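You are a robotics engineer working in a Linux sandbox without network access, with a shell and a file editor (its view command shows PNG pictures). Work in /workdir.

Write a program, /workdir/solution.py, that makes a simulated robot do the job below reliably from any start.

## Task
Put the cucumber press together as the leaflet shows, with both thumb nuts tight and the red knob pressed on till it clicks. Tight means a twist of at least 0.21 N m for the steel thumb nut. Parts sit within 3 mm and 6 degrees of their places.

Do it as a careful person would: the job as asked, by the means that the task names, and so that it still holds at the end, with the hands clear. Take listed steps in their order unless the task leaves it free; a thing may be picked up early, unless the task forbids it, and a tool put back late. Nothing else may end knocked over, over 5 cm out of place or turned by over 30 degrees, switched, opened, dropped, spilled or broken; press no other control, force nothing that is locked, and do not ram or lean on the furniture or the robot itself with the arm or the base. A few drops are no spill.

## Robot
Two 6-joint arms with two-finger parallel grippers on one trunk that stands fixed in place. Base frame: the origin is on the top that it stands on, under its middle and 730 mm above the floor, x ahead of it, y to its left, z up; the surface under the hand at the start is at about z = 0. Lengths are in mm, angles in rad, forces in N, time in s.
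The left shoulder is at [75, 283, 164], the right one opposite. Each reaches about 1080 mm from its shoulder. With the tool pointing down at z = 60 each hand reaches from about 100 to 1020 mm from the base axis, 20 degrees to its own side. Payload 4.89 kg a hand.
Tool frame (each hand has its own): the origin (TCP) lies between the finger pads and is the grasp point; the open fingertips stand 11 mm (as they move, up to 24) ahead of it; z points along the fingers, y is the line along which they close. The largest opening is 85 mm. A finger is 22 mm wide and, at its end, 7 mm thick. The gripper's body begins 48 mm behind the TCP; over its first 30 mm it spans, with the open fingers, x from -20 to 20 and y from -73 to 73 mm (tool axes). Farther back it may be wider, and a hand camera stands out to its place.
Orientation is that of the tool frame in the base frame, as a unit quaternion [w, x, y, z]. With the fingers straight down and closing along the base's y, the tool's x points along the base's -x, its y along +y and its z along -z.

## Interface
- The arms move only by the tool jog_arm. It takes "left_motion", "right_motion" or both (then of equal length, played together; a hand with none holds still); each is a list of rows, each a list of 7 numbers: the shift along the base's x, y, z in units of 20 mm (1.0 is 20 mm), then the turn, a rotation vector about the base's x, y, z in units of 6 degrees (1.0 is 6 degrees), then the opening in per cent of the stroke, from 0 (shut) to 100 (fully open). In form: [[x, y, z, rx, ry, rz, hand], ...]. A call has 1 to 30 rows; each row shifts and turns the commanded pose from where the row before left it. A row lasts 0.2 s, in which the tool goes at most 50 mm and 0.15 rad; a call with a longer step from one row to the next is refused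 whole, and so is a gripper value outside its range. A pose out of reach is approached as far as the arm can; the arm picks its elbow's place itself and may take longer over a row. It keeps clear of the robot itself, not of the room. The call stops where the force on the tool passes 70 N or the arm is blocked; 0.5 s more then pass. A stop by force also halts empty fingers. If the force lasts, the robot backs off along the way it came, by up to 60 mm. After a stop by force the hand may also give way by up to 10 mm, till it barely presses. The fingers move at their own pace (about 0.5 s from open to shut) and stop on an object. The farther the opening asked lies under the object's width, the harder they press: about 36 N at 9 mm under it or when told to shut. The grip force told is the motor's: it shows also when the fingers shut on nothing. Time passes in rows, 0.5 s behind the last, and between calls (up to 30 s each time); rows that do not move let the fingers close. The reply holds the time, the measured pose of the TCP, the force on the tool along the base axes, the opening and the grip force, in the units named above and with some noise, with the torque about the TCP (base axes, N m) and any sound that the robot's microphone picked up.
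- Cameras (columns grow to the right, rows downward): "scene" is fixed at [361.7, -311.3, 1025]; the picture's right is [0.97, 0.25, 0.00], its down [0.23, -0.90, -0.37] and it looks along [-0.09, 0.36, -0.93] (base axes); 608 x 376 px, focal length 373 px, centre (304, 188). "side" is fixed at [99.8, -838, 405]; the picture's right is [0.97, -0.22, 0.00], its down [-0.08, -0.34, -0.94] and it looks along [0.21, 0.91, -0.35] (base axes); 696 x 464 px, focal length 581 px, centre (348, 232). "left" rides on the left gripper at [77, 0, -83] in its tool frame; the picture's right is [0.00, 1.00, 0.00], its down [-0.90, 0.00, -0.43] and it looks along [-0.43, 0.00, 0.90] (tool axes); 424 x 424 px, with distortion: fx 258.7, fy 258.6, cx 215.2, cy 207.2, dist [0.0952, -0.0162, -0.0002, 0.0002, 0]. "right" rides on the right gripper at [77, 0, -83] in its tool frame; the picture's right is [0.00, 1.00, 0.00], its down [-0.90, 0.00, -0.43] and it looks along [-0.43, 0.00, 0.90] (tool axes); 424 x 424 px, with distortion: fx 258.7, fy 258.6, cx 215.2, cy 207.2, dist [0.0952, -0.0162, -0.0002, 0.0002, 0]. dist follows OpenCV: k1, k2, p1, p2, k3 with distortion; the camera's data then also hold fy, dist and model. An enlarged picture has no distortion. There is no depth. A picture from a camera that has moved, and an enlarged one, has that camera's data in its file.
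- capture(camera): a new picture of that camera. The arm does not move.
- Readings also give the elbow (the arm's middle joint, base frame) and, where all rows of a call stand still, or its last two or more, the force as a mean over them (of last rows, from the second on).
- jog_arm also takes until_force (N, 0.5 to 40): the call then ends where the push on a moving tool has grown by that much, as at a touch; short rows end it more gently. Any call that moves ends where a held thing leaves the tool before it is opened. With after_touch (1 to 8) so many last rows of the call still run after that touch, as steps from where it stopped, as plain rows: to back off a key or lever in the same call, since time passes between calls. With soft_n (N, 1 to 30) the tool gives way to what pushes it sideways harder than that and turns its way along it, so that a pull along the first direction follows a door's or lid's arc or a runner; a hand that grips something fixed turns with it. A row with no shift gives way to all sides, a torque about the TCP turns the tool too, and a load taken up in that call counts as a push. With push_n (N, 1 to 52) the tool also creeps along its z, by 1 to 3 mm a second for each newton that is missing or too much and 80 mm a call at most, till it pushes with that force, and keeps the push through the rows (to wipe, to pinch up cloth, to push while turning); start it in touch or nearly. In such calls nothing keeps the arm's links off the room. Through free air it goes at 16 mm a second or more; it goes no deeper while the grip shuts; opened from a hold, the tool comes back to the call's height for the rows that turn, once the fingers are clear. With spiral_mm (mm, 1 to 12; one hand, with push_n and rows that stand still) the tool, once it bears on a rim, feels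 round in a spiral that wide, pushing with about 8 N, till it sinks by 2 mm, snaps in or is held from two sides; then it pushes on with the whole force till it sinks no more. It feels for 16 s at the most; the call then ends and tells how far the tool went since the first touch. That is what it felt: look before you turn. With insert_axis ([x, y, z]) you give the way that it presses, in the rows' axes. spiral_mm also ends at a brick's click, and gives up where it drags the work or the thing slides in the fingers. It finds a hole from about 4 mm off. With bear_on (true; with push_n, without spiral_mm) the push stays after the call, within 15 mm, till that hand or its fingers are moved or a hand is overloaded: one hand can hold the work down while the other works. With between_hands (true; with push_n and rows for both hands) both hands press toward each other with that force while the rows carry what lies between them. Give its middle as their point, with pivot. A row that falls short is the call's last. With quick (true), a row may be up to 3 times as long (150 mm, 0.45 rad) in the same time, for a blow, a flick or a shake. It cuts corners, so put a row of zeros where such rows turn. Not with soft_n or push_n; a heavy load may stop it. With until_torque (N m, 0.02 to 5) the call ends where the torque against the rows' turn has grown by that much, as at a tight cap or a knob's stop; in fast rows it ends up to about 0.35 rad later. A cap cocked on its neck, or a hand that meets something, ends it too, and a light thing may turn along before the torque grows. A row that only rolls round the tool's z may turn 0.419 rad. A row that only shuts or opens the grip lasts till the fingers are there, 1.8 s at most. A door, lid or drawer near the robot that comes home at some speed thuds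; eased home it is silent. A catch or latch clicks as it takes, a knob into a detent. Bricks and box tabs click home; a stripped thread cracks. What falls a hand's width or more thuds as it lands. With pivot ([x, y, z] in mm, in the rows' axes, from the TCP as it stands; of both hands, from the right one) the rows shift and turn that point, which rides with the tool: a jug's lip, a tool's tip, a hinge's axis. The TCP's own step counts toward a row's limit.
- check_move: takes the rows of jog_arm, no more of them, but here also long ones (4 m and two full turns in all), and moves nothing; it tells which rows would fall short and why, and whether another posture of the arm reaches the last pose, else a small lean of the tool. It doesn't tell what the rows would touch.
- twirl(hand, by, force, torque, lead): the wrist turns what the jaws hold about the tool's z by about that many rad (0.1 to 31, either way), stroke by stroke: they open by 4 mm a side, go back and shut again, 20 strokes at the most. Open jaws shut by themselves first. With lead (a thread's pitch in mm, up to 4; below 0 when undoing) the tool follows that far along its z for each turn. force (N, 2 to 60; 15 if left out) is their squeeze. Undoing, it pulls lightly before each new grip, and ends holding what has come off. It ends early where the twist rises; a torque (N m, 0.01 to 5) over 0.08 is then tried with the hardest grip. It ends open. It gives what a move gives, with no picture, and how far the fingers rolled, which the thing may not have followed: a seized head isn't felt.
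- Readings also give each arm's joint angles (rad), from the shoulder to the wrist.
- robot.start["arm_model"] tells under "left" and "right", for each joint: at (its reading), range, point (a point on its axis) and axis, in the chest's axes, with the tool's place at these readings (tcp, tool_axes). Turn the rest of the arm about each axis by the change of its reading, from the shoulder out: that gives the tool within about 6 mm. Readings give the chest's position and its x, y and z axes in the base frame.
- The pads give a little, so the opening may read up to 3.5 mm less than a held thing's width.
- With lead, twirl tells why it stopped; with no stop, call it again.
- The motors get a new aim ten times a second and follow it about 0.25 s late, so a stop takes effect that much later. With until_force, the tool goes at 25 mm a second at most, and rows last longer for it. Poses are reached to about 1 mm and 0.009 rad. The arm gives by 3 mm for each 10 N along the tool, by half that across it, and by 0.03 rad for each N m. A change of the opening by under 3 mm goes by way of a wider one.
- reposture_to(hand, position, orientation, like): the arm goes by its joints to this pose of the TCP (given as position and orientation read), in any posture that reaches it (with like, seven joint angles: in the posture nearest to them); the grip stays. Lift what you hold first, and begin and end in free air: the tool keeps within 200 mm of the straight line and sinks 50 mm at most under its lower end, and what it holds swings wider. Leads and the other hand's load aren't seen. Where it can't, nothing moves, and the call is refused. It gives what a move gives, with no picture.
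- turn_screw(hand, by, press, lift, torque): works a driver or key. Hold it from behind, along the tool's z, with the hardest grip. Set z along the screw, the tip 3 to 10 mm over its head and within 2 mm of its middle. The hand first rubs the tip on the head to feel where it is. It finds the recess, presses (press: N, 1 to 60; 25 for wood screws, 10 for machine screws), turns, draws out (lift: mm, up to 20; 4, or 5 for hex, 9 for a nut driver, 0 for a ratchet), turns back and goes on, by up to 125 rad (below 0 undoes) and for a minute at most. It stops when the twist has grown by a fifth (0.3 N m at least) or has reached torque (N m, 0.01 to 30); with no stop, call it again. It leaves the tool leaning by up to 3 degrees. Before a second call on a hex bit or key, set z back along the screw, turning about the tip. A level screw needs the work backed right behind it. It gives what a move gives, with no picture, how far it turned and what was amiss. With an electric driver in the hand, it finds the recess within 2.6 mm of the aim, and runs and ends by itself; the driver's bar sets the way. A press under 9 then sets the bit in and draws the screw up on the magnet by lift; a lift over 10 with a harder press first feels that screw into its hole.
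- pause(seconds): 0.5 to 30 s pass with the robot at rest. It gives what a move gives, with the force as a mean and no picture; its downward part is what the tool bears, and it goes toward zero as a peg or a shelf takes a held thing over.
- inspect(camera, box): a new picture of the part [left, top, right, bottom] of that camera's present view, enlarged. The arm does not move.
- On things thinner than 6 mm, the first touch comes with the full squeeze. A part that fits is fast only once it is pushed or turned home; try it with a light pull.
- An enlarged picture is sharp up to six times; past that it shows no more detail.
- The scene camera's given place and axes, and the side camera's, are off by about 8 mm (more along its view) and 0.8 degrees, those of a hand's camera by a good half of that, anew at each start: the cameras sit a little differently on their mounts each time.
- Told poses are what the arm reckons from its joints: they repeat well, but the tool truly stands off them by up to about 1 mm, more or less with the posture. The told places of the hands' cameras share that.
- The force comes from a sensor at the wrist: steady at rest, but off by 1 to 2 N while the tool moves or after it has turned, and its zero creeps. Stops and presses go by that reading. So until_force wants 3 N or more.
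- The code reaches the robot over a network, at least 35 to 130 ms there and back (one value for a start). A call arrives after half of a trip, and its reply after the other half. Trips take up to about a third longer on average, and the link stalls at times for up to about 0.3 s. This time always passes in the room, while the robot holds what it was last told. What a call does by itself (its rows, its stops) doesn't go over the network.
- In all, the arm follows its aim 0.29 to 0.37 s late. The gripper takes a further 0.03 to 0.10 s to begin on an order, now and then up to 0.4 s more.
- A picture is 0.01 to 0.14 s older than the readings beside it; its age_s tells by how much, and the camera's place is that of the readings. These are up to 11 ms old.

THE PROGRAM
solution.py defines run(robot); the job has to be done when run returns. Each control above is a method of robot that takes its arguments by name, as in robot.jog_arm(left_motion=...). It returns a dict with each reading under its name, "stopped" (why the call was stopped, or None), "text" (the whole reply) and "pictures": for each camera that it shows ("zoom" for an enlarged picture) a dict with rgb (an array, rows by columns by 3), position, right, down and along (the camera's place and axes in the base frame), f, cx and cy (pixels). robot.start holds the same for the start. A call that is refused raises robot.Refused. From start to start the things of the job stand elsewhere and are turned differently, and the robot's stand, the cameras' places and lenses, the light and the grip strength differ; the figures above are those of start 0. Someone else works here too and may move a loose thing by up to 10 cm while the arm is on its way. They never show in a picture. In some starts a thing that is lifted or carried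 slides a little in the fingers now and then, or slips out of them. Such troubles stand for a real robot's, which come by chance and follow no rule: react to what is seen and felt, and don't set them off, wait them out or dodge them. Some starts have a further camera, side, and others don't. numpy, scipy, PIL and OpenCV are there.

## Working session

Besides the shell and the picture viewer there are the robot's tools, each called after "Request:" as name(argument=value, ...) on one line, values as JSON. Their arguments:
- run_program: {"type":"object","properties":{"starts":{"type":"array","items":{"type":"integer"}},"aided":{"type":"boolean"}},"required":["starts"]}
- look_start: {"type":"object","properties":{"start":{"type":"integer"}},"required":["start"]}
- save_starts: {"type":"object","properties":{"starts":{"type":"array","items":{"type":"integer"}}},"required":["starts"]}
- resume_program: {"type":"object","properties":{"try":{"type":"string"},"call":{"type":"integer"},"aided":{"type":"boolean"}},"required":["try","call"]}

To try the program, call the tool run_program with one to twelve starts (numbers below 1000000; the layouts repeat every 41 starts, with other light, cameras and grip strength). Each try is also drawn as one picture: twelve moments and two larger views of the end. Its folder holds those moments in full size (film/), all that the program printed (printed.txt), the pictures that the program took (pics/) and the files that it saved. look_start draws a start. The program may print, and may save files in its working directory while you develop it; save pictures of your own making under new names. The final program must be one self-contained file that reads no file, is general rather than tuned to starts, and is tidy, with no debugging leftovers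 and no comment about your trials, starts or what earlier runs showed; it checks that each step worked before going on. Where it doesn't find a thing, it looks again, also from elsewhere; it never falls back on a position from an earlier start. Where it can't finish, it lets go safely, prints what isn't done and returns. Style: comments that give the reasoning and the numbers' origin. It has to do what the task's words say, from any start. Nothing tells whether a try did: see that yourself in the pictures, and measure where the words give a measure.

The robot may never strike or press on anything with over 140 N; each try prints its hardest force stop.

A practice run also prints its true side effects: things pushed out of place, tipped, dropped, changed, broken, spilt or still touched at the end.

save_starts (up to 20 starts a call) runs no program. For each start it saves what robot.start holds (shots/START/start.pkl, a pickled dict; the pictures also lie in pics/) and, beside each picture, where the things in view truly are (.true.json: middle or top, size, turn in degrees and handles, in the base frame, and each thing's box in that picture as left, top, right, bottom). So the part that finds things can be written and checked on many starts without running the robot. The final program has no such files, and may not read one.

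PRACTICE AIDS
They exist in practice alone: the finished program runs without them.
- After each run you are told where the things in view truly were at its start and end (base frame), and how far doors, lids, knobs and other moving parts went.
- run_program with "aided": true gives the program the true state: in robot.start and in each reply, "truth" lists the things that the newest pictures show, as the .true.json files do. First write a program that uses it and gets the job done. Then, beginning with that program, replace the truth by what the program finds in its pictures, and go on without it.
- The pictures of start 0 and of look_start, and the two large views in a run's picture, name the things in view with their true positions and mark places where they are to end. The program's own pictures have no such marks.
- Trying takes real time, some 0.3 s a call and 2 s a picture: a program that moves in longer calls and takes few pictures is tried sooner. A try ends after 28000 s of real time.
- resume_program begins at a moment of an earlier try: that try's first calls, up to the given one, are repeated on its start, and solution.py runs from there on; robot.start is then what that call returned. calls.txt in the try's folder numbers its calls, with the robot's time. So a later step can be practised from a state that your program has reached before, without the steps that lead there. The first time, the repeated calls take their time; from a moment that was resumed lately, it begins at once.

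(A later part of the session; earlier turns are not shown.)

Request:
run_program(starts=[0,1,2,4,5,6,8,9,10,11], aided=true)

```text
start 0: the program ran to its end; ended at 320 s after 241 calls; force stops 0; side effects: none; picture: runs/020_start0/film.png
truly, at the start (base frame, mm): press base middle [202.0, -75.0, 76.0], turned 165.0 degrees; juice cup middle [263.0, 74.0, 13.0], turned 47.0 degrees; press shelf middle [223.0, 295.0, 15.0], turned -17.0 degrees; strainer funnel middle [130.0, 131.0, 16.0], turned 12.0 degrees; press barrel middle [404.0, -23.0, 30.0], turned 4.0 degrees; press plunger middle [134.0, -217.0, 47.0], turned 87.0 degrees; press yoke middle [247.0, 374.0, 17.0], turned -17.0 degrees; steel thumb nut middle [207.0, -252.0, 8.0], turned -32.0 degrees; steel thumb nut middle [247.0, -352.0, 8.0], turned 94.0 degrees; palm knob middle [361.0, -208.0, 13.0], turned 63.0 degrees; cucumber press leaflet middle [575.0, 93.0, 133.0], turned -83.0 degrees; strainer rest middle [365.0, 170.0, 9.0], turned -90.0 degrees; cell cap middle [465.0, -465.0, 13.0], turned -90.0 degrees; cell cap middle [390.0, -465.0, 13.0], turned -90.0 degrees
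truly, at the end (base frame, mm): press base middle [202.0, -75.0, 76.0], turned 165.0 degrees; juice cup middle [203.0, -75.0, 25.0], turned 13.0 degrees; press shelf middle [202.0, -75.0, 55.0], turned 164.0 degrees; strainer funnel middle [202.0, -74.0, 58.0], turned 53.0 degrees; press barrel middle [203.0, -74.0, 98.0], turned -1.0 degrees; press plunger middle [136.0, -220.0, 47.0], turned 78.0 degrees; press yoke middle [247.0, 374.0, 17.0], turned -17.0 degrees; steel thumb nut middle [207.0, -252.0, 8.0], turned -32.0 degrees; steel thumb nut middle [247.0, -352.0, 8.0], turned 94.0 degrees; palm knob middle [361.0, -208.0, 13.0], turned 63.0 degrees; round cell middle [255.0, -465.0, 25.0], turned -90.0 degrees; round cell middle [320.0, -465.0, 25.0], turned -90.0 degrees; cell cap middle [390.0, -465.0, 13.0], turned -90.0 degrees
[235] Setback: the plunger slipped out of the hand.
[238] Setback: the left arm cannot get out of the way.
[241] Setback: the left arm cannot get out of the way.
abort

start 1: the program ran to its end; ended at 309 s after 212 calls; force stops 0; side effects: none; picture: runs/020_start1/film.png
truly, at the start (base frame, mm): press base middle [284.0, -21.0, 76.0], turned 174.0 degrees; juice cup middle [438.0, 26.0, 13.0], turned -25.0 degrees; press shelf middle [196.0, 169.0, 15.0], turned -12.0 degrees; strainer funnel middle [406.0, 261.0, 16.0], turned 93.0 degrees; press barrel middle [440.0, -149.0, 30.0], turned -50.0 degrees; press plunger middle [389.0, -374.0, 47.0], turned 175.0 degrees; press yoke middle [213.0, 250.0, 17.0], turned -12.0 degrees; steel thumb nut middle [131.0, -126.0, 8.0], turned -119.0 degrees; steel thumb nut middle [317.0, -210.0, 8.0], turned -73.0 degrees; palm knob middle [213.0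, -271.0, 13.0], turned -78.0 degrees; cucumber press leaflet middle [610.0, 13.0, 133.0], turned -91.0 degrees; cell cap middle [465.0, -465.0, 13.0], turned -90.0 degrees; strainer rest middle [365.0, 170.0, 9.0], turned -90.0 degrees; cell cap middle [390.0, -465.0, 13.0], turned -90.0 degrees; round cell middle [320.0, -465.0, 25.0], turned -90.0 degrees; gear cover middle [380.0, -555.0, 17.0], turned -180.0 degrees
truly, at the end (base frame, mm): press base middle [284.0, -21.0, 76.0], turned 174.0 degrees; juice cup middle [284.0, -21.0, 25.0], turned 24.0 degrees; press shelf middle [225.0, -112.0, 11.0], turned -129.0 degrees; strainer funnel middle [406.0, 261.0, 16.0], turned 93.0 degrees; press barrel middle [440.0, -149.0, 30.0], turned -50.0 degrees; press plunger middle [389.0, -374.0, 47.0], turned 175.0 degrees; press yoke middle [214.0, 250.0, 17.0], turned -12.0 degrees; steel thumb nut middle [131.0, -126.0, 8.0], turned -119.0 degrees; steel thumb nut middle [317.0, -210.0, 8.0], turned -73.0 degrees; palm knob middle [213.0, -271.0, 13.0], turned -78.0 degrees; strainer rest middle [365.0, 170.0, 9.0], turned -90.0 degrees; bar rest middle [204.0, 206.0, 6.0], turned -12.0 degrees; round cell middle [255.0, -465.0, 25.0], turned -90.0 degrees; round cell middle [320.0, -465.0, 25.0], turned -90.0 degrees; cucumber press leaflet middle [610.0, 13.0, 133.0], turned -91.0 degrees; cell cap middle [390.0, -465.0, 13.0], turned -90.0 degrees
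[127] Setback: the base is not where it was seen.
[174] Setback: the shelf slipped out of the hand.
[212] Setback: the shelf slipped out of the hand.
abort

start 2: the program ran to its end; ended at 440 s after 306 calls; force stops 0; side effects: cp yoke is still touched; picture: runs/020_start2/film.png
truly, at the start (base frame, mm): press base middle [371.0, -49.0, 76.0], turned -151.0 degrees; juice cup middle [288.0, 113.0, 13.0], turned -80.0 degrees; press shelf middle [349.0, 229.0, 15.0], turned -15.0 degrees; strainer funnel middle [189.0, 60.0, 16.0], turned 59.0 degrees; press barrel middle [345.0, -195.0, 30.0], turned -8.0 degrees; press plunger middle [500.0, -339.0, 47.0], turned -177.0 degrees; press yoke middle [370.0, 309.0, 17.0], turned -15.0 degrees; steel thumb nut middle [184.0, -147.0, 8.0], turned -153.0 degrees; steel thumb nut middle [466.0, -187.0, 8.0], turned -40.0 degrees; palm knob middle [248.0, -284.0, 13.0], turned -43.0 degrees; cucumber press leaflet middle [608.0, -21.0, 133.0], turned -89.0 degrees; bar rest middle [359.0, 265.0, 6.0], turned -15.0 degrees; cell cap middle [465.0, -515.0, 13.0], turned -90.0 degrees; strainer rest middle [365.0, 120.0, 9.0], turned -90.0 degrees; cell cap middle [390.0, -515.0, 13.0], turned -90.0 degrees
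truly, at the end (base frame, mm): press base middle [371.0, -49.0, 76.0], turned -151.0 degrees; juice cup middle [288.0, 113.0, 13.0], turned -80.0 degrees; press shelf middle [371.0, -48.0, 55.0], turned 29.0 degrees; strainer funnel middle [372.0, -48.0, 58.0], turned 97.0 degrees; press barrel middle [372.0, -47.0, 98.0], turned 1.0 degrees; press plunger middle [372.0, -47.0, 121.0], turned -166.0 degrees; press yoke middle [323.0, 37.0, 279.0], turned 119.0 degrees; steel thumb nut middle [184.0, -147.0, 8.0], turned -153.0 degrees; steel thumb nut middle [466.0, -187.0, 8.0], turned -40.0 degrees; palm knob middle [248.0, -284.0, 13.0], turned -43.0 degrees; strainer rest middle [365.0, 120.0, 9.0], turned -90.0 degrees; cucumber press leaflet middle [608.0, -21.0, 133.0], turned -89.0 degrees; bar rest middle [358.0, 264.0, 6.0], turned -15.0 degrees
[70] Setback: the juice cup was not found within reach.
[224] Setback: the plunger slipped out of the hand.
[306] Setback: the base is not where it was seen.
abort

start 4: the program ran to its end; ended at 67 s after 46 calls; force stops 0; side effects: none; picture: runs/020_start4/film.png
truly, at the start (base frame, mm): press base middle [271.0, -161.0, 76.0], turned 9.0 degrees; juice cup middle [125.0, 119.0, 13.0], turned 139.0 degrees; press shelf middle [324.0, 151.0, 15.0], turned 0.0 degrees; strainer funnel middle [197.0, -37.0, 16.0], turned -147.0 degrees; press barrel middle [272.0, -481.0, 30.0], turned 117.0 degrees; press plunger middle [426.0, -279.0, 47.0], turned 24.0 degrees; press yoke middle [324.0, 234.0, 17.0], turned 0.0 degrees; steel thumb nut middle [337.0, -38.0, 8.0], turned -52.0 degrees; steel thumb nut middle [397.0, -400.0, 8.0], turned -157.0 degrees; palm knob middle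 [223.0, -301.0, 13.0], turned 179.0 degrees; cucumber press leaflet middle [568.0, 21.0, 133.0], turned -105.0 degrees; cell cap middle [465.0, -565.0, 13.0], turned -90.0 degrees; cell cap middle [390.0, -565.0, 13.0], turned -90.0 degrees; gear cover middle [380.0, -655.0, 17.0], turned -180.0 degrees; cover rest middle [380.0, -655.0, 6.0], turned 0.0 degrees; round cell middle [320.0, -565.0, 25.0], turned -90.0 degrees
truly, at the end (base frame, mm): press base middle [271.0, -161.0, 76.0], turned 9.0 degrees; juice cup middle [125.0, 119.0, 13.0], turned 139.0 degrees; press shelf middle [324.0, 151.0, 15.0], turned 0.0 degrees; strainer funnel middle [197.0, -37.0, 16.0], turned -147.0 degrees; press barrel middle [272.0, -481.0, 30.0], turned 117.0 degrees; press plunger middle [426.0, -279.0, 47.0], turned 24.0 degrees; press yoke middle [324.0, 234.0, 17.0], turned 0.0 degrees; steel thumb nut middle [337.0, -38.0, 8.0], turned -52.0 degrees; steel thumb nut middle [397.0, -400.0, 8.0], turned -157.0 degrees; palm knob middle [223.0, -301.0, 13.0], turned 179.0 degrees
truly, parts that move: second left window handle turns from 0 (shut) to 90 (open) degrees: 0 at the start, 0 to 0 on the way, 0 at the end
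[46] Not done: the right arm cannot get out of the way
END

start 5: the program ran to its end; ended at 811 s after 618 calls; force stops 0; side effects: none; picture: runs/020_start5/film.png
truly, at the start (base frame, mm): press base middle [424.0, 12.0, 76.0], turned 87.0 degrees; juice cup middle [134.0, 70.0, 13.0], turned -132.0 degrees; press shelf middle [243.0, 266.0, 15.0], turned -15.0 degrees; strainer funnel middle [305.0, -41.0, 16.0], turned -104.0 degrees; press barrel middle [359.0, -189.0, 30.0], turned 105.0 degrees; press plunger middle [181.0, -207.0, 47.0], turned -88.0 degrees; press yoke middle [265.0, 346.0, 17.0], turned -15.0 degrees; steel thumb nut middle [250.0, -215.0, 8.0], turned -27.0 degrees; steel thumb nut middle [461.0, -266.0, 8.0], turned -57.0 degrees; palm knob middle [267.0, 58.0, 13.0], turned -170.0 degrees; cucumber press leaflet middle [598.0, 25.0, 133.0], turned -89.0 degrees; strainer rest middle [365.0, 170.0, 9.0], turned -90.0 degrees; bar rest middle [253.0, 302.0, 6.0], turned -15.0 degrees; cell cap middle [465.0, -465.0, 13.0], turned -90.0 degrees
truly, at the end (base frame, mm): press base middle [424.0, 12.0, 76.0], turned 87.0 degrees; juice cup middle [67.0, 125.0, 13.0], turned -132.0 degrees; press shelf middle [423.0, 12.0, 55.0], turned -93.0 degrees; strainer funnel middle [424.0, 12.0, 58.0], turned -88.0 degrees; press barrel middle [423.0, 11.0, 98.0], turned 107.0 degrees; press plunger middle [423.0, 11.0, 121.0], turned -95.0 degrees; press yoke middle [202.0, -99.0, 5.0], turned 44.0 degrees; steel thumb nut middle [427.0, 72.0, 147.0], turned -130.0 degrees; steel thumb nut middle [420.0, -48.0, 147.0], turned -100.0 degrees; palm knob middle [423.0, 11.0, 170.0], turned 57.0 degrees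; cucumber press leaflet middle [598.0, 25.0, 133.0], turned -89.0 degrees; strainer rest middle [365.0, 170.0, 9.0], turned -90.0 degrees; bar rest middle [253.0, 302.0, 6.0], turned -15.0 degrees
[150] Setback: the juice cup has been moved.
[337] Setback: the base is not where it was seen.
END

start 6: the program ran to its end; ended at 771 s after 542 calls; force stops 0; side effects: none; picture: runs/020_start6/film.png
truly, at the start (base frame, mm): press base middle [240.0, -50.0, 76.0], turned -90.0 degrees; juice cup middle [61.0, -98.0, 13.0], turned 12.0 degrees; press shelf middle [168.0, 221.0, 15.0], turned -16.0 degrees; strainer funnel middle [372.0, 30.0, 16.0], turned -53.0 degrees; press barrel middle [448.0, -304.0, 30.0], turned -164.0 degrees; press plunger middle [190.0, -457.0, 47.0], turned -79.0 degrees; press yoke middle [191.0, 300.0, 17.0], turned -16.0 degrees; steel thumb nut middle [300.0, -183.0, 8.0], turned -39.0 degrees; steel thumb nut middle [387.0, -135.0, 8.0], turned -129.0 degrees; palm knob middle [403.0, -58.0, 13.0], turned -148.0 degrees; cucumber press leaflet middle [564.0, 25.0, 133.0], turned -88.0 degrees; second left window handle middle [729.0, -415.0, 647.0], turned to 0.0 degrees (shut 0.0, open 90.0)
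truly, at the end (base frame, mm): press base middle [238.0, -51.0, 76.0], turned -91.0 degrees; juice cup middle [238.0, -51.0, 25.0], turned -96.0 degrees; press shelf middle [239.0, -50.0, 55.0], turned -91.0 degrees; strainer funnel middle [238.0, -50.0, 58.0], turned -66.0 degrees; press barrel middle [238.0, -49.0, 98.0], turned -160.0 degrees; press plunger middle [237.0, -50.0, 121.0], turned 68.0 degrees; press yoke middle [238.0, -51.0, 134.0], turned -91.0 degrees; steel thumb nut middle [237.0, -111.0, 147.0], turned -99.0 degrees; steel thumb nut middle [239.0, 9.0, 147.0], turned 139.0 degrees; palm knob middle [238.0, -50.0, 171.0], turned -121.0 degrees; strainer rest middle [315.0, 120.0, 9.0], turned -90.0 degrees; cucumber press leaflet middle [564.0, 25.0, 133.0], turned -88.0 degrees; bar rest middle [179.0, 257.0, 6.0], turned -16.0 degrees
truly, parts that move: second left window handle turns from 0 (shut) to 90 (open) degrees: 0 at the start, 0 to 0 on the way, 0 at the end; second left window sash turns from 0 (shut) to 80 (open) degrees: 0 at the start, 0 to 0 on the way, 0 at the end
END

start 8: the program ran to its end; ended at 602 s after 441 calls; force stops 0; side effects: none; picture: runs/020_start8/film.png
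truly, at the start (base frame, mm): press base middle [386.0, -13.0, 76.0], turned -162.0 degrees; juice cup middle [152.0, -6.0, 13.0], turned 46.0 degrees; press shelf middle [341.0, 259.0, 15.0], turned -1.0 degrees; strainer funnel middle [388.0, 462.0, 16.0], turned -120.0 degrees; press barrel middle [106.0, -98.0, 30.0], turned 7.0 degrees; press plunger middle [385.0, -217.0, 47.0], turned 35.0 degrees; press yoke middle [344.0, 342.0, 17.0], turned -1.0 degrees; steel thumb nut middle [480.0, -408.0, 8.0], turned 158.0 degrees; steel thumb nut middle [246.0, -108.0, 8.0], turned -15.0 degrees; palm knob middle [200.0, -193.0, 13.0], turned 49.0 degrees; cucumber press leaflet middle [598.0, -16.0, 133.0], turned -91.0 degrees; bar rest middle [342.0, 297.0, 6.0], turned -1.0 degrees; cell cap middle [465.0, -465.0, 13.0], turned -90.0 degrees; strainer rest middle [365.0, 170.0, 9.0], turned -90.0 degrees; cell cap middle [390.0, -465.0, 13.0], turned -90.0 degrees
truly, at the end (base frame, mm): press base middle [385.0, -14.0, 76.0], turned -162.0 degrees; juice cup middle [385.0, -15.0, 25.0], turned 45.0 degrees; press shelf middle [384.0, -15.0, 55.0], turned 18.0 degrees; strainer funnel middle [384.0, -14.0, 58.0], turned -84.0 degrees; press barrel middle [385.0, -14.0, 98.0], turned 5.0 degrees; press plunger middle [385.0, -14.0, 121.0], turned 18.0 degrees; press yoke middle [385.0, -15.0, 134.0], turned 18.0 degrees; steel thumb nut middle [480.0, -408.0, 8.0], turned 158.0 degrees; steel thumb nut middle [328.0, -33.0, 147.0], turned 8.0 degrees; palm knob middle [200.0, -193.0, 13.0], turned 49.0 degrees; round cell middle [255.0, -465.0, 25.0], turned -90.0 degrees; round cell middle [320.0, -465.0, 25.0], turned -90.0 degrees; cell cap middle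 [390.0, -465.0, 13.0], turned -90.0 degrees; gear cover middle [380.0, -555.0, 17.0], turned -180.0 degrees; cover rest middle [380.0, -555.0, 6.0], turned 0.0 degrees; cell cap middle [465.0, -465.0, 13.0], turned -90.0 degrees
[437] Setback: the left arm cannot get out of the way.
[439] Setback: the left arm cannot get out of the way.
[441] Setback: the left arm cannot get out of the way.
abort

start 9: the program ran to its end; ended at 368 s after 268 calls; force stops 0; side effects: cp barrel is still touched; picture: runs/020_start9/film.png
truly, at the start (base frame, mm): press base middle [212.0, 31.0, 76.0], turned -178.0 degrees; juice cup middle [377.0, -55.0, 13.0], turned 1.0 degrees; press shelf middle [191.0, 245.0, 15.0], turned -29.0 degrees; strainer funnel middle [450.0, 39.0, 16.0], turned -97.0 degrees; press barrel middle [461.0, -245.0, 30.0], turned -148.0 degrees; press plunger middle [243.0, -117.0, 47.0], turned 64.0 degrees; press yoke middle [230.0, 318.0, 17.0], turned -29.0 degrees; steel thumb nut middle [267.0, -271.0, 8.0], turned -132.0 degrees; steel thumb nut middle [125.0, -299.0, 8.0], turned 147.0 degrees; palm knob middle [432.0, -150.0, 13.0], turned 54.0 degrees; cucumber press leaflet middle [616.0, 25.0, 133.0], turned -91.0 degrees; strainer rest middle [365.0, 170.0, 9.0], turned -90.0 degrees; bar rest middle [209.0, 279.0, 6.0], turned -29.0 degrees; cell cap middle [465.0, -465.0, 13.0], turned -90.0 degrees
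truly, at the end (base frame, mm): press base middle [212.0, 31.0, 76.0], turned -178.0 degrees; juice cup middle [211.0, 31.0, 25.0], turned -33.0 degrees; press shelf middle [211.0, 31.0, 55.0], turned -179.0 degrees; strainer funnel middle [211.0, 32.0, 58.0], turned -56.0 degrees; press barrel middle [269.0, 82.0, 225.0], turned 164.0 degrees; press plunger middle [243.0, -117.0, 47.0], turned 64.0 degrees; press yoke middle [230.0, 318.0, 17.0], turned -29.0 degrees; steel thumb nut middle [267.0, -271.0, 8.0], turned -132.0 degrees; steel thumb nut middle [125.0, -299.0, 8.0], turned 147.0 degrees; palm knob middle [432.0, -150.0, 13.0], turned 54.0 degrees; strainer rest middle [365.0, 170.0, 9.0], turned -90.0 degrees; bar rest middle [209.0, 279.0, 6.0], turned -29.0 degrees; cucumber press leaflet middle [616.0, 25.0, 133.0], turned -91.0 degrees
[198] Setback: the base is not where it was seen.
[224] Setback: the base is not where it was seen.
[268] Setback: the base is not where it was seen.
abort

start 10: the program ran to its end; ended at 530 s after 384 calls; force stops 0; side effects: cp yoke is still touched; picture: runs/020_start10/film.png
truly, at the start (base frame, mm): press base middle [210.0, 45.0, 76.0], turned 167.0 degrees; juice cup middle [373.0, 108.0, 13.0], turned 115.0 degrees; press shelf middle [257.0, 327.0, 15.0], turned -22.0 degrees; strainer funnel middle [272.0, -122.0, 16.0], turned -157.0 degrees; press barrel middle [73.0, -159.0, 30.0], turned -162.0 degrees; press plunger middle [443.0, -308.0, 47.0], turned -151.0 degrees; press yoke middle [288.0, 404.0, 17.0], turned -22.0 degrees; steel thumb nut middle [380.0, -89.0, 8.0], turned -91.0 degrees; steel thumb nut middle [276.0, -211.0, 8.0], turned 96.0 degrees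; palm knob middle [157.0, -238.0, 13.0], turned -144.0 degrees; cucumber press leaflet middle [544.0, -19.0, 133.0], turned -90.0 degrees; bar rest middle [271.0, 362.0, 6.0], turned -22.0 degrees; strainer rest middle [315.0, 220.0, 9.0], turned -90.0 degrees
truly, at the end (base frame, mm): press base middle [210.0, 45.0, 76.0], turned 167.0 degrees; juice cup middle [209.0, 45.0, 25.0], turned 143.0 degrees; press shelf middle [209.0, 45.0, 55.0], turned 167.0 degrees; strainer funnel middle [209.0, 45.0, 58.0], turned -127.0 degrees; press barrel middle [210.0, 45.0, 98.0], turned -140.0 degrees; press plunger middle [210.0, 45.0, 121.0], turned 132.0 degrees; press yoke middle [232.0, 139.0, 275.0], turned -103.0 degrees; steel thumb nut middle [380.0, -89.0, 8.0], turned -91.0 degrees; steel thumb nut middle [276.0, -211.0, 8.0], turned 96.0 degrees; palm knob middle [157.0, -238.0, 13.0], turned -144.0 degrees; strainer rest middle [315.0, 220.0, 9.0], turned -90.0 degrees; bar rest middle [271.0, 362.0, 6.0], turned -22.0 degrees; cucumber press leaflet middle [544.0, -19.0, 133.0], turned -90.0 degrees
truly, parts that move: second left window sash turns from 0 (shut) to 80 (open) degrees: 0 at the start, 0 to 0 on the way, 0 at the end
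[127] Setback: the base is not where it was seen.
[328] Setback: the base is not where it was seen.
[384] Setback: the base is not where it was seen.
abort

start 11: the program ran to its end; ended at 730 s after 552 calls; force stops 0; side effects: none; picture: runs/020_start11/film.png
truly, at the start (base frame, mm): press base middle [190.0, -58.0, 76.0], turned -136.0 degrees; juice cup middle [443.0, -20.0, 13.0], turned 161.0 degrees; press shelf middle [229.0, 185.0, 15.0], turned 22.0 degrees; strainer funnel middle [402.0, -135.0, 16.0], turned -162.0 degrees; press barrel middle [457.0, -432.0, 30.0], turned -66.0 degrees; press plunger middle [353.0, -37.0, 47.0], turned 129.0 degrees; press yoke middle [198.0, 262.0, 17.0], turned 22.0 degrees; steel thumb nut middle [387.0, -368.0, 8.0], turned -88.0 degrees; steel thumb nut middle [265.0, -415.0, 8.0], turned -162.0 degrees; palm knob middle [267.0, -265.0, 13.0], turned 113.0 degrees; cucumber press leaflet middle [614.0, -100.0, 133.0], turned -90.0 degrees; cell cap middle [465.0, -565.0, 13.0], turned -90.0 degrees; cell cap middle [390.0, -565.0, 13.0], turned -90.0 degrees; round cell middle [320.0, -565.0, 25.0], turned -90.0 degrees; strainer rest middle [365.0, 70.0, 9.0], turned -90.0 degrees; round cell middle [255.0, -565.0, 25.0], turned -90.0 degrees
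truly, at the end (base frame, mm): press base middle [190.0, -58.0, 76.0], turned -138.0 degrees; juice cup middle [190.0, -58.0, 25.0], turned -161.0 degrees; press shelf middle [190.0, -58.0, 55.0], turned -137.0 degrees; strainer funnel middle [189.0, -58.0, 58.0], turned -108.0 degrees; press barrel middle [188.0, -58.0, 98.0], turned 61.0 degrees; press plunger middle [188.0, -58.0, 121.0], turned -178.0 degrees; press yoke middle [189.0, -58.0, 134.0], turned -138.0 degrees; steel thumb nut middle [145.0, -99.0, 147.0], turned -26.0 degrees; steel thumb nut middle [234.0, -18.0, 147.0], turned 10.0 degrees; palm knob middle [267.0, -265.0, 13.0], turned 113.0 degrees; strainer rest middle [365.0, 70.0, 9.0], turned -90.0 degrees; bar rest middle [215.0, 220.0, 6.0], turned 22.0 degrees
[515] Setback: the thumb nut is not on its stud.
[534] Setback: the base is not where it was seen.
[552] Setback: the base is not where it was seen.
abort
```

```bash
cd /workdir; wc -l dev/src/*.py; cat dev/src/a_head.py dev/src/b_parts.py
```

```text
   75 dev/src/a_head.py
   77 dev/src/b_parts.py
  243 dev/src/c_vision.py
  196 dev/src/d_arm.py
  482 dev/src/e_job.py
 1073 total
"""Assemble the cucumber press."""
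from dataclasses import dataclass

import cv2
import numpy as np
from scipy.optimize import least_squares
from scipy.spatial.transform import Rotation


# ---------------------------------------------------------------- geometry

def pose(place=(0, 0, 0), turn=(0, 0, 0)):
    """A 4 x 4 pose from a place and a rotation vector."""
    matrix = np.eye(4)
    matrix[:3, :3] = cv2.Rodrigues(np.array(turn, float))[0]
    matrix[:3, 3] = place
    return matrix


def upright(place, yaw=0.0):
    return pose(place, (0, 0, yaw))


def raised(frame, by):
    return pose((0, 0, by)) @ frame


def apply(frame, points):
    return np.asarray(points, float) @ frame[:3, :3].T + frame[:3, 3]


def turn_of(frame):
    return Rotation.from_matrix(frame[:3, :3]).as_rotvec()


def yaw_of(frame):
    """Heading of a frame, told by its y axis (for a tool, the line along which it closes)."""
    return np.arctan2(-frame[0, 1], frame[1, 1])


def tilt_of(frame):
    return np.arccos(np.clip(frame[2, 2], -1, 1))


def blend(start, goal, share):
    """The pose at a share of the straight way from one pose to another."""
    place = start[:3, 3]
    return pose(place + share * (goal[:3, 3] - place), share * turn_of(goal @ inv(start))) @ pose(-place) @ start


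def wrap(angle):
    return (angle + np.pi) % (2 * np.pi) - np.pi


def heading(angle):
    return np.stack([np.cos(angle), np.sin(angle), np.zeros_like(angle)], -1)


def angles(count, span=2 * np.pi):
    return np.arange(count) * span / count


def around(frame, by):
    """A pose, and six more on a level circle round it."""
    return [frame, *(pose(shift) @ frame for shift in by * heading(angles(6)))]


def grid(xs, ys, zs=(0,)):
    return np.stack(np.meshgrid(xs, ys, zs), -1).reshape(-1, 3).astype(float)


inv = np.linalg.inv
norm = np.linalg.norm


# ------------------------------------------------------------------- parts

# A tint is a set of weights on log R, log G and log B, so that the strength and the colour of
# the light drop out of its steps. Each edge names tints of which one is higher inside than outside.
STEEL, NOT_STEEL = (-0.65, 0.0, 1.0), (0.65, 0.0, -1.0)
GREEN, RED = (-1.0, 1.0, 0.0), (1.0, -1.0, 0.0)
BRIGHT, DARK = (0.15, 0.2, 0.25), (-0.15, -0.2, -0.25)
YELLOW = (0.0, 1.1, -0.6)


def rings(*circles, x=0.0):
    """Points on level circles, each given as (radius, height)."""
    return np.concatenate([r * heading(angles(48)) + (x, 0, z) for r, z in circles])


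def slab(length, width, *heights):
    return grid((-length / 2, length / 2), (-width / 2, width / 2), heights)


@dataclass(eq=False)
class Part:
    """A part in its own frame: z up from the middle of its foot, x along a bar."""
    name: str
    edges: list                 # each: points whose convex outline shows in a picture, then its tints
    body: np.ndarray            # points whose convex hull holds the part
    details: tuple = ()         # edges that show only from close by
    hue: tuple = (0.0, -0.1)    # log R/G and log B/G of its surface
    bar: bool = False           # oblong, so that its heading matters
    rests: tuple = (0,)         # heights at which its foot may lie, the usual one first
    width: float = 0            # where it is gripped
    tips: float = 0             # height of the fingertips over its foot in that grip
    seat: float = 0             # height of its foot once it is put on the press
    entry: float = 0            # height of its foot where it first can touch the press
    floor: float = 0            # how low the fingertips may go beside it there

    @property
    def height(self):
        return self.body[:, 2].max()

    @property
    def close_edges(self):
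        """Its edges against any ground: before other steel, only the brightness steps."""
        return [(*edge, BRIGHT, DARK) for edge in (*self.edges, *self.details)]


# Sizes are those of the parts as measured in enlarged pictures. The posts stand 120 mm apart on
# a plate 12 mm thick; each has a collar up to 52, a column up to 129 and an M8 stud up to 153.
# The seats follow from stacking the parts on these. Each grip is as deep as the table allows,
# so that a part that slides by some millimetres is still held.
POSTS = (-60.0, 60.0)
STUDS = [(rings((3.2, 153), x=x), STEEL, BRIGHT, DARK) for x in POSTS]
PIN = [(rings(*circles), STEEL, BRIGHT, DARK) for circles in ([(3.2, 94)], [(3.2, 94), (4.8, 92)], [(7, 81)])]
PLATE = np.concatenate([slab(169.4, 105, 3, 9), slab(165, 109.2, 3, 9), slab(166, 106, 0.4, 11.6)])
DOME = rings((17, 0), (21, 7), (21, 19), (15, 23), (3, 26))
LEAD = 1.25         # pitch of an M8 thread
NUT_HOME = 139.0    # the top of the yoke

BASE = Part('base', [(PLATE, STEEL)], PLATE, hue=(-0.3, -0.2), bar=True)
CUP = Part('juice cup', [(rings((26, 0), (28, 2), (28, 25.5)), YELLOW)], rings((28, 0), (28, 26)),
           hue=(0.25, -1.0), width=56, tips=7, seat=12, entry=18, floor=20)
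SHELF = Part('shelf', [(slab(152, 56, 6), STEEL), (rings((18.5, 6)), NOT_STEEL, DARK),
                       *[(rings((7.75, 6), x=x), NOT_STEEL, DARK) for x in POSTS]], slab(152, 56, 0, 6),
             bar=True, rests=(12, 0), width=56, tips=-7, seat=52, entry=153, floor=47)
STRAINER = Part('strainer', [(rings((29, 16), (29, 26)), STEEL), (rings((24, 32)), STEEL)],
                rings((8, 0), (29, 16), (29, 32)), width=58, tips=14, seat=42, entry=58, floor=59)
BARREL = Part('barrel', [(rings((28.7, 60)), STEEL), (rings((26, 58.5)), DARK)],
              rings((29, 0), (29, 60)), width=58, tips=30, seat=68, entry=74)
PLUNGER = Part('plunger', [(rings((25.5, 2), (25.4, 12.5)), STEEL)], rings((25.5, 0), (25.5, 14), (7, 94)),
               PIN, width=14, tips=57, seat=74, entry=128, floor=129)
YOKE = Part('yoke', [(slab(152, 34, 0, 10), GREEN)], slab(152, 34, 0, 10),
            [(rings((radius, 10), x=x), RED) for x, radius in ((-60, 4.75), (0, 7.6), (60, 4.75))],
            hue=(-0.3, -0.2), bar=True, rests=(12, 0), width=34, tips=-3, seat=129, entry=168, floor=129)
NUT = Part('thumb nut', [(rings((13.7, 16)), STEEL), (rings((4.3, 16)), DARK)],
           rings((10, 0), (15, 5), (15, 16)), width=30, tips=3, seat=147, entry=153)
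KNOB = Part('knob', [(DOME, RED)], DOME, hue=(1.05, -0.1), width=42, tips=3, seat=157, entry=168)
```

```bash
cd /workdir; cat dev/src/c_vision.py
```

```text
# ------------------------------------------------------------------ vision

class Camera:
    """A hand camera; `mount` leads from the place it is told to have to its true one."""

    def __init__(self):
        self.mount = np.eye(4)

    def calibrate(self, sights, mark):
        """Choose the mount with which the lines of sight to a mark all meet at the mark's height.

        `sights` are pairs of a view and the mark's pixel in it. Returns by how far each still misses.
        """
        def misses(values):
            mount, place = pose(values[:3], values[3:6] / 500), mark + (*values[6:], 0)
            return np.array([(view.project(place, mount) - pixel) / view.scale(mark) for view, pixel in sights])

        # A mount is off by some 5 mm and 0.01 rad, a line of sight by 0.3 mm.
        values = least_squares(lambda values: np.append(misses(values) / 0.3, values[:6] / 5),
                               np.zeros(8), loss='soft_l1', f_scale=2).x
        self.mount = pose(values[:3], values[3:6] / 500)
        return norm(misses(values), axis=1)


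class View:
    """An enlarged (hence undistorted) picture with its camera's pose."""

    def __init__(self, picture, camera):
        self.camera = camera
        self.told = pose(picture['position'])
        self.told[:3, :3] = np.transpose([picture[axis] for axis in ('right', 'down', 'along')])
        self.focal = picture['f']
        self.centre = np.array([picture['cx'], picture['cy']])
        # The 12 grey levels added keep the grain of dark areas from growing in the logarithm.
        self.log = np.log(np.asarray(picture['rgb'], np.float32) + 12)
        self.clear = np.zeros(self.log.shape[:2], np.uint8)
        self.clear[3:-3, 3:-3] = 1
        self.cache = {}

    @property
    def eye(self):
        return self.told @ self.camera.mount

    def project(self, points, mount=None):
        """Pixels of points in the base frame."""
        eye = self.eye if mount is None else self.told @ mount
        local = (points - eye[:3, 3]) @ eye[:3, :3]
        return self.centre + self.focal * local[..., :2] / np.maximum(local[..., 2:], 1)

    def scale(self, point):
        """Pixels to the millimetre at a point."""
        return self.focal / max((point - self.eye[:3, 3]) @ self.eye[:3, 2], 1)

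    def hide(self, points):
        """Mark what lies behind the convex hull of `points` as not seen."""
        hull = cv2.convexHull(np.int32(np.clip(self.project(points), -9999, 9999)))
        cv2.fillConvexPoly(self.clear, hull, 0)

    def shows(self, points):
        return sample(self.clear, self.project(points)) > 0

    def clutter(self):
        """Mask of all that is not bare table: it has another hue than the wood, or sharp edges."""
        if 'clutter' not in self.cache:
            soft = cv2.GaussianBlur(self.log, (0, 0), 1.5)
            hue = soft[..., ::2] - soft[..., 1:2]
            brown = hue[(hue[..., 0] > 0.08) & (hue[..., 1] < -0.2)]
            wood = np.median(brown, 0) if len(brown) else (0.25, -0.4)
            mask = (norm(hue - wood, axis=2) > 0.2) | (norm(self.slope(BRIGHT, 1.0), axis=2) > 0.15)
            self.cache['clutter'] = cv2.morphologyEx(np.uint8(mask), cv2.MORPH_CLOSE, np.ones((7, 7)))
        return self.cache['clutter']

    def slope(self, tint, blur):
        """Gradient of a tint, scaled so that a sharp edge reads as the height of its step."""
        if (tint, blur) not in self.cache:
            image = cv2.GaussianBlur(self.log @ np.float32(tint), (0, 0), blur)
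            self.cache[tint, blur] = np.dstack(np.gradient(image)[::-1]) * np.float32(2.5 * np.hypot(blur, 1))
        return self.cache[tint, blur]

    def outline(self, points, count):
        """Evenly spread points on the convex outline of `points`, and its inward normals in the picture."""
        pixels = self.project(points)
        hull = cv2.convexHull(np.float32(pixels), returnPoints=False)[:, 0]
        hull = np.append(hull, hull[0])
        sides = np.diff(pixels[hull], axis=0)
        lengths = norm(sides, axis=1) + 1e-9
        ends = np.cumsum(lengths)
        along = (np.arange(count) + 0.5) / count * ends[-1]
        side = np.searchsorted(ends, along)
        rest = ((ends[side] - along) / lengths[side])[:, None]
        spread = rest * points[hull[side]] + (1 - rest) * points[hull[side + 1]]
        return spread, sides[side, ::-1] * (-1, 1) / lengths[side, None]


def sample(image, pixels):
    table = np.float32(pixels).reshape(-1, pixels.shape[-2], 2)
    return cv2.remap(image, table, None, cv2.INTER_LINEAR).reshape(pixels.shape[:-1] + image.shape[2:])


def occupied(views, points, unseen=True):
    """Whether something may stand at each point: no picture shows bare table behind it or under it."""
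    bare, seen = False, False
    for view in views:
        for spots in (points, points * (1, 1, 0)):
            bare = bare | (view.shows(spots) & (sample(view.clutter(), view.project(spots)) == 0))
        seen = seen | view.shows(points * (1, 1, 0))
    return ~bare & (seen | unseen)


class Trace:
    """A model outline and the edge found for it in one picture, up to `reach` mm to either side."""

    def __init__(self, view, points, tints, reach):
        scale = view.scale(points.mean(0))
        self.view = view
        self.points, self.normals = view.outline(points, 64)
        pixels = view.project(self.points)
        steps = np.linspace(-1, 1, 41) * max(reach * scale, 2.5)
        across = pixels[:, None] + steps[:, None] * self.normals[:, None]
        rise = np.max([(sample(view.slope(tint, 1.0), across) * self.normals[:, None]).sum(-1)
                       for tint in tints], 0)
        peaks = rise[:, 1:-1] * (rise[:, 1:-1] >= rise[:, :-2]) * (rise[:, 1:-1] > rise[:, 2:])
        best = (peaks * (1 - 0.5 * (steps[1:-1] / steps[-1]) ** 2)).argmax(1)
        each = np.arange(len(best))
        before, top, after = (rise[each, best + k] for k in range(3))
        between = np.clip((after - before) / (4 * top - 2 * (before + after) + 1e-9), -1, 1)
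        self.found = pixels + (steps[best + 1] + between * (steps[1] - steps[0]))[:, None] * self.normals
        self.shown = view.shows(self.points)
        # Wood grain makes steps of up to 0.05, a part's edge mostly over 0.15.
        self.weight = np.clip((peaks[each, best] - 0.05) / 0.1, 0, 1) * self.shown
        # The models are good to 0.3 mm, a found edge to 0.6 px.
        self.noise = max(0.3 * scale, 0.6)

    def misfit(self, motion=np.eye(4)):
        pixels = self.view.project(apply(motion, self.points))
        return ((pixels - self.found) * self.normals).sum(1) / self.noise


def support(views, edges, frame):
    """The share of a model's visible edges that the pictures bear out."""
    traces = [Trace(view, apply(frame, points), tints, 1.0) for view in views for points, *tints in edges]
    seen = sum((trace.weight * (abs(trace.misfit()) < 2.5)).sum() for trace in traces)
    return seen / max(sum(trace.shown.sum() for trace in traces), 24 * len(edges))


def fit(views, edges, guess, freedom, reaches=(6, 3, 1.5, 1.5)):
    """Move a model from `guess` until its edges lie on those in the pictures.

    `freedom` tells by how much the guess may be off, along and about its own axes.
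    Returns the pose and its support.
    """
    basis = np.diag(freedom)[np.array(freedom) > 0]
    values, unit = np.zeros(len(basis)), np.eye(len(basis))

    def moved(values):
        return guess @ pose(*np.split(values @ basis, 2))

    def misfits(values):
        motion = moved(values) @ inv(frame)
        return np.concatenate([trace.misfit(motion) for trace in traces])

    frame = guess
    for reach in reaches:
        traces = [Trace(view, apply(frame, points), tints, reach) for view in views for points, *tints in edges]
        weights = np.concatenate([trace.weight for trace in traces])
        for softness in np.array([3, 1.5, 0.8, 0.8]) * reach:
            now = misfits(values)
            slopes = np.array([misfits(values + 1e-3 * nudge) - now for nudge in unit]) / 1e-3
            weighted = slopes * weights / (1 + (now / softness) ** 2) ** 2
            # Neighbouring edge points err alike, so ten of them count as one against the guess.
            values = values - np.linalg.solve(weighted @ slopes.T + 10 * unit, weighted @ now + 10 * values)
        frame = moved(values)
    return frame, support(views, edges, frame)


def best_fit(views, edges, guesses, freedom):
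    """Fit from several guesses. The first is the likeliest, so another has to do clearly better."""
    fits = [fit(views, edges, guess, freedom, (2, 1.2, 0.8)) for guess in guesses]
    best = max(fits, key=lambda result: result[1])
    return best if best[1] > fits[0][1] + 0.05 else fits[0]


def spot(view, part, lie):
    """Rough poses at which a picture may show a part that rests on the table in the pose `lie`."""
    tile, step = 60, 4
    shifts = grid(*[np.arange(-tile / 2, tile / 2, step)] * 2)
    tiles = grid(np.arange(-60, 661, tile), np.arange(-630, 631, tile))
    tiles = tiles[view.shows(tiles[:, None] + shifts).any(1)]
    blur = round(2.0 * view.focal / view.eye[2, 3], 1)
    edges = []
    for points, tint, *_ in part.edges[:2]:
        slope = view.slope(tint, blur)
        edges.append((points, slope / (norm(slope, axis=2, keepdims=True) + 0.08) * view.clear[..., None]))
    hits = []
    for middle in tiles:
        if not sample(view.clutter(), view.project(middle + shifts + apply(lie, edges[0][0]).mean(0))).any():
            continue
        frames = [upright(middle, yaw) @ lie for yaw in (angles(30, np.pi) if part.bar else [0])]
        scores = np.zeros((len(frames), len(shifts)))
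        for score, frame in zip(scores, frames):
            for points, ways in edges:
                points, normals = view.outline(apply(frame, points), 24)
                score += (sample(ways, view.project(points + shifts[:, None])) * normals).sum((1, 2))
        turn, shift = np.unravel_index(scores.argmax(), scores.shape)
        hits.append((scores.max(), pose(shifts[shift]) @ frames[turn]))
    return [frame for _, frame in sorted(hits, key=lambda hit: -hit[0])[:4]]


def fit_standing(view, part, guess, reaches=(6, 3, 1.5)):
    """Fit a part that stands level to one picture."""
    frame, _ = fit([view], part.edges, guess, (10, 10, 6, 0, 0, 0.2 * part.bar), reaches)
    # From one place the height is vague: move along the line of sight to the nearest that can be.
    sight = apply(frame, part.edges[0][0].mean(0)) - view.eye[:3, 3]
    rise = min(np.subtract(part.rests, frame[2, 3]), key=abs)
    return fit([view], part.edges, pose(sight * rise / sight[2]) @ frame, (10, 10, 0, 0, 0, 0.2 * part.bar), (2, 1.5))


def search(views, part):
    """Poses at which the pictures show a part on the table, the clearest first."""
    found = []
    for view in views:
        for rough in spot(view, part, pose((0, 0, part.rests[0]))):
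            frame, share = fit_standing(view, part, rough)
            rim = view.outline(apply(frame, part.edges[0][0]), 40)[0]
            colour = sample(view.log, view.project(0.7 * rim + 0.3 * rim.mean(0)))
            hue = np.median(colour[:, ::2] - colour[:, 1:2], 0)
            share *= view.shows(rim).mean()
            # Glare and colour cast shift a hue by up to 0.3.
            if share > 0.45 and norm(hue - part.hue) < 0.45:
                found.append((share, frame))

    def near(one, other):
        return norm((one - other)[:2, 3]) < 20

    # A real thing shows at the same place from everywhere; a drawing on the leaflet does not.
    scores = [share + 0.1 * min(sum(near(frame, other) for _, other in found), 2) for share, frame in found]
    best = []
    for index in np.argsort(scores)[::-1]:
        if not any(near(found[index][1], other) for other in best):
            best.append(found[index][1])
    return best
```

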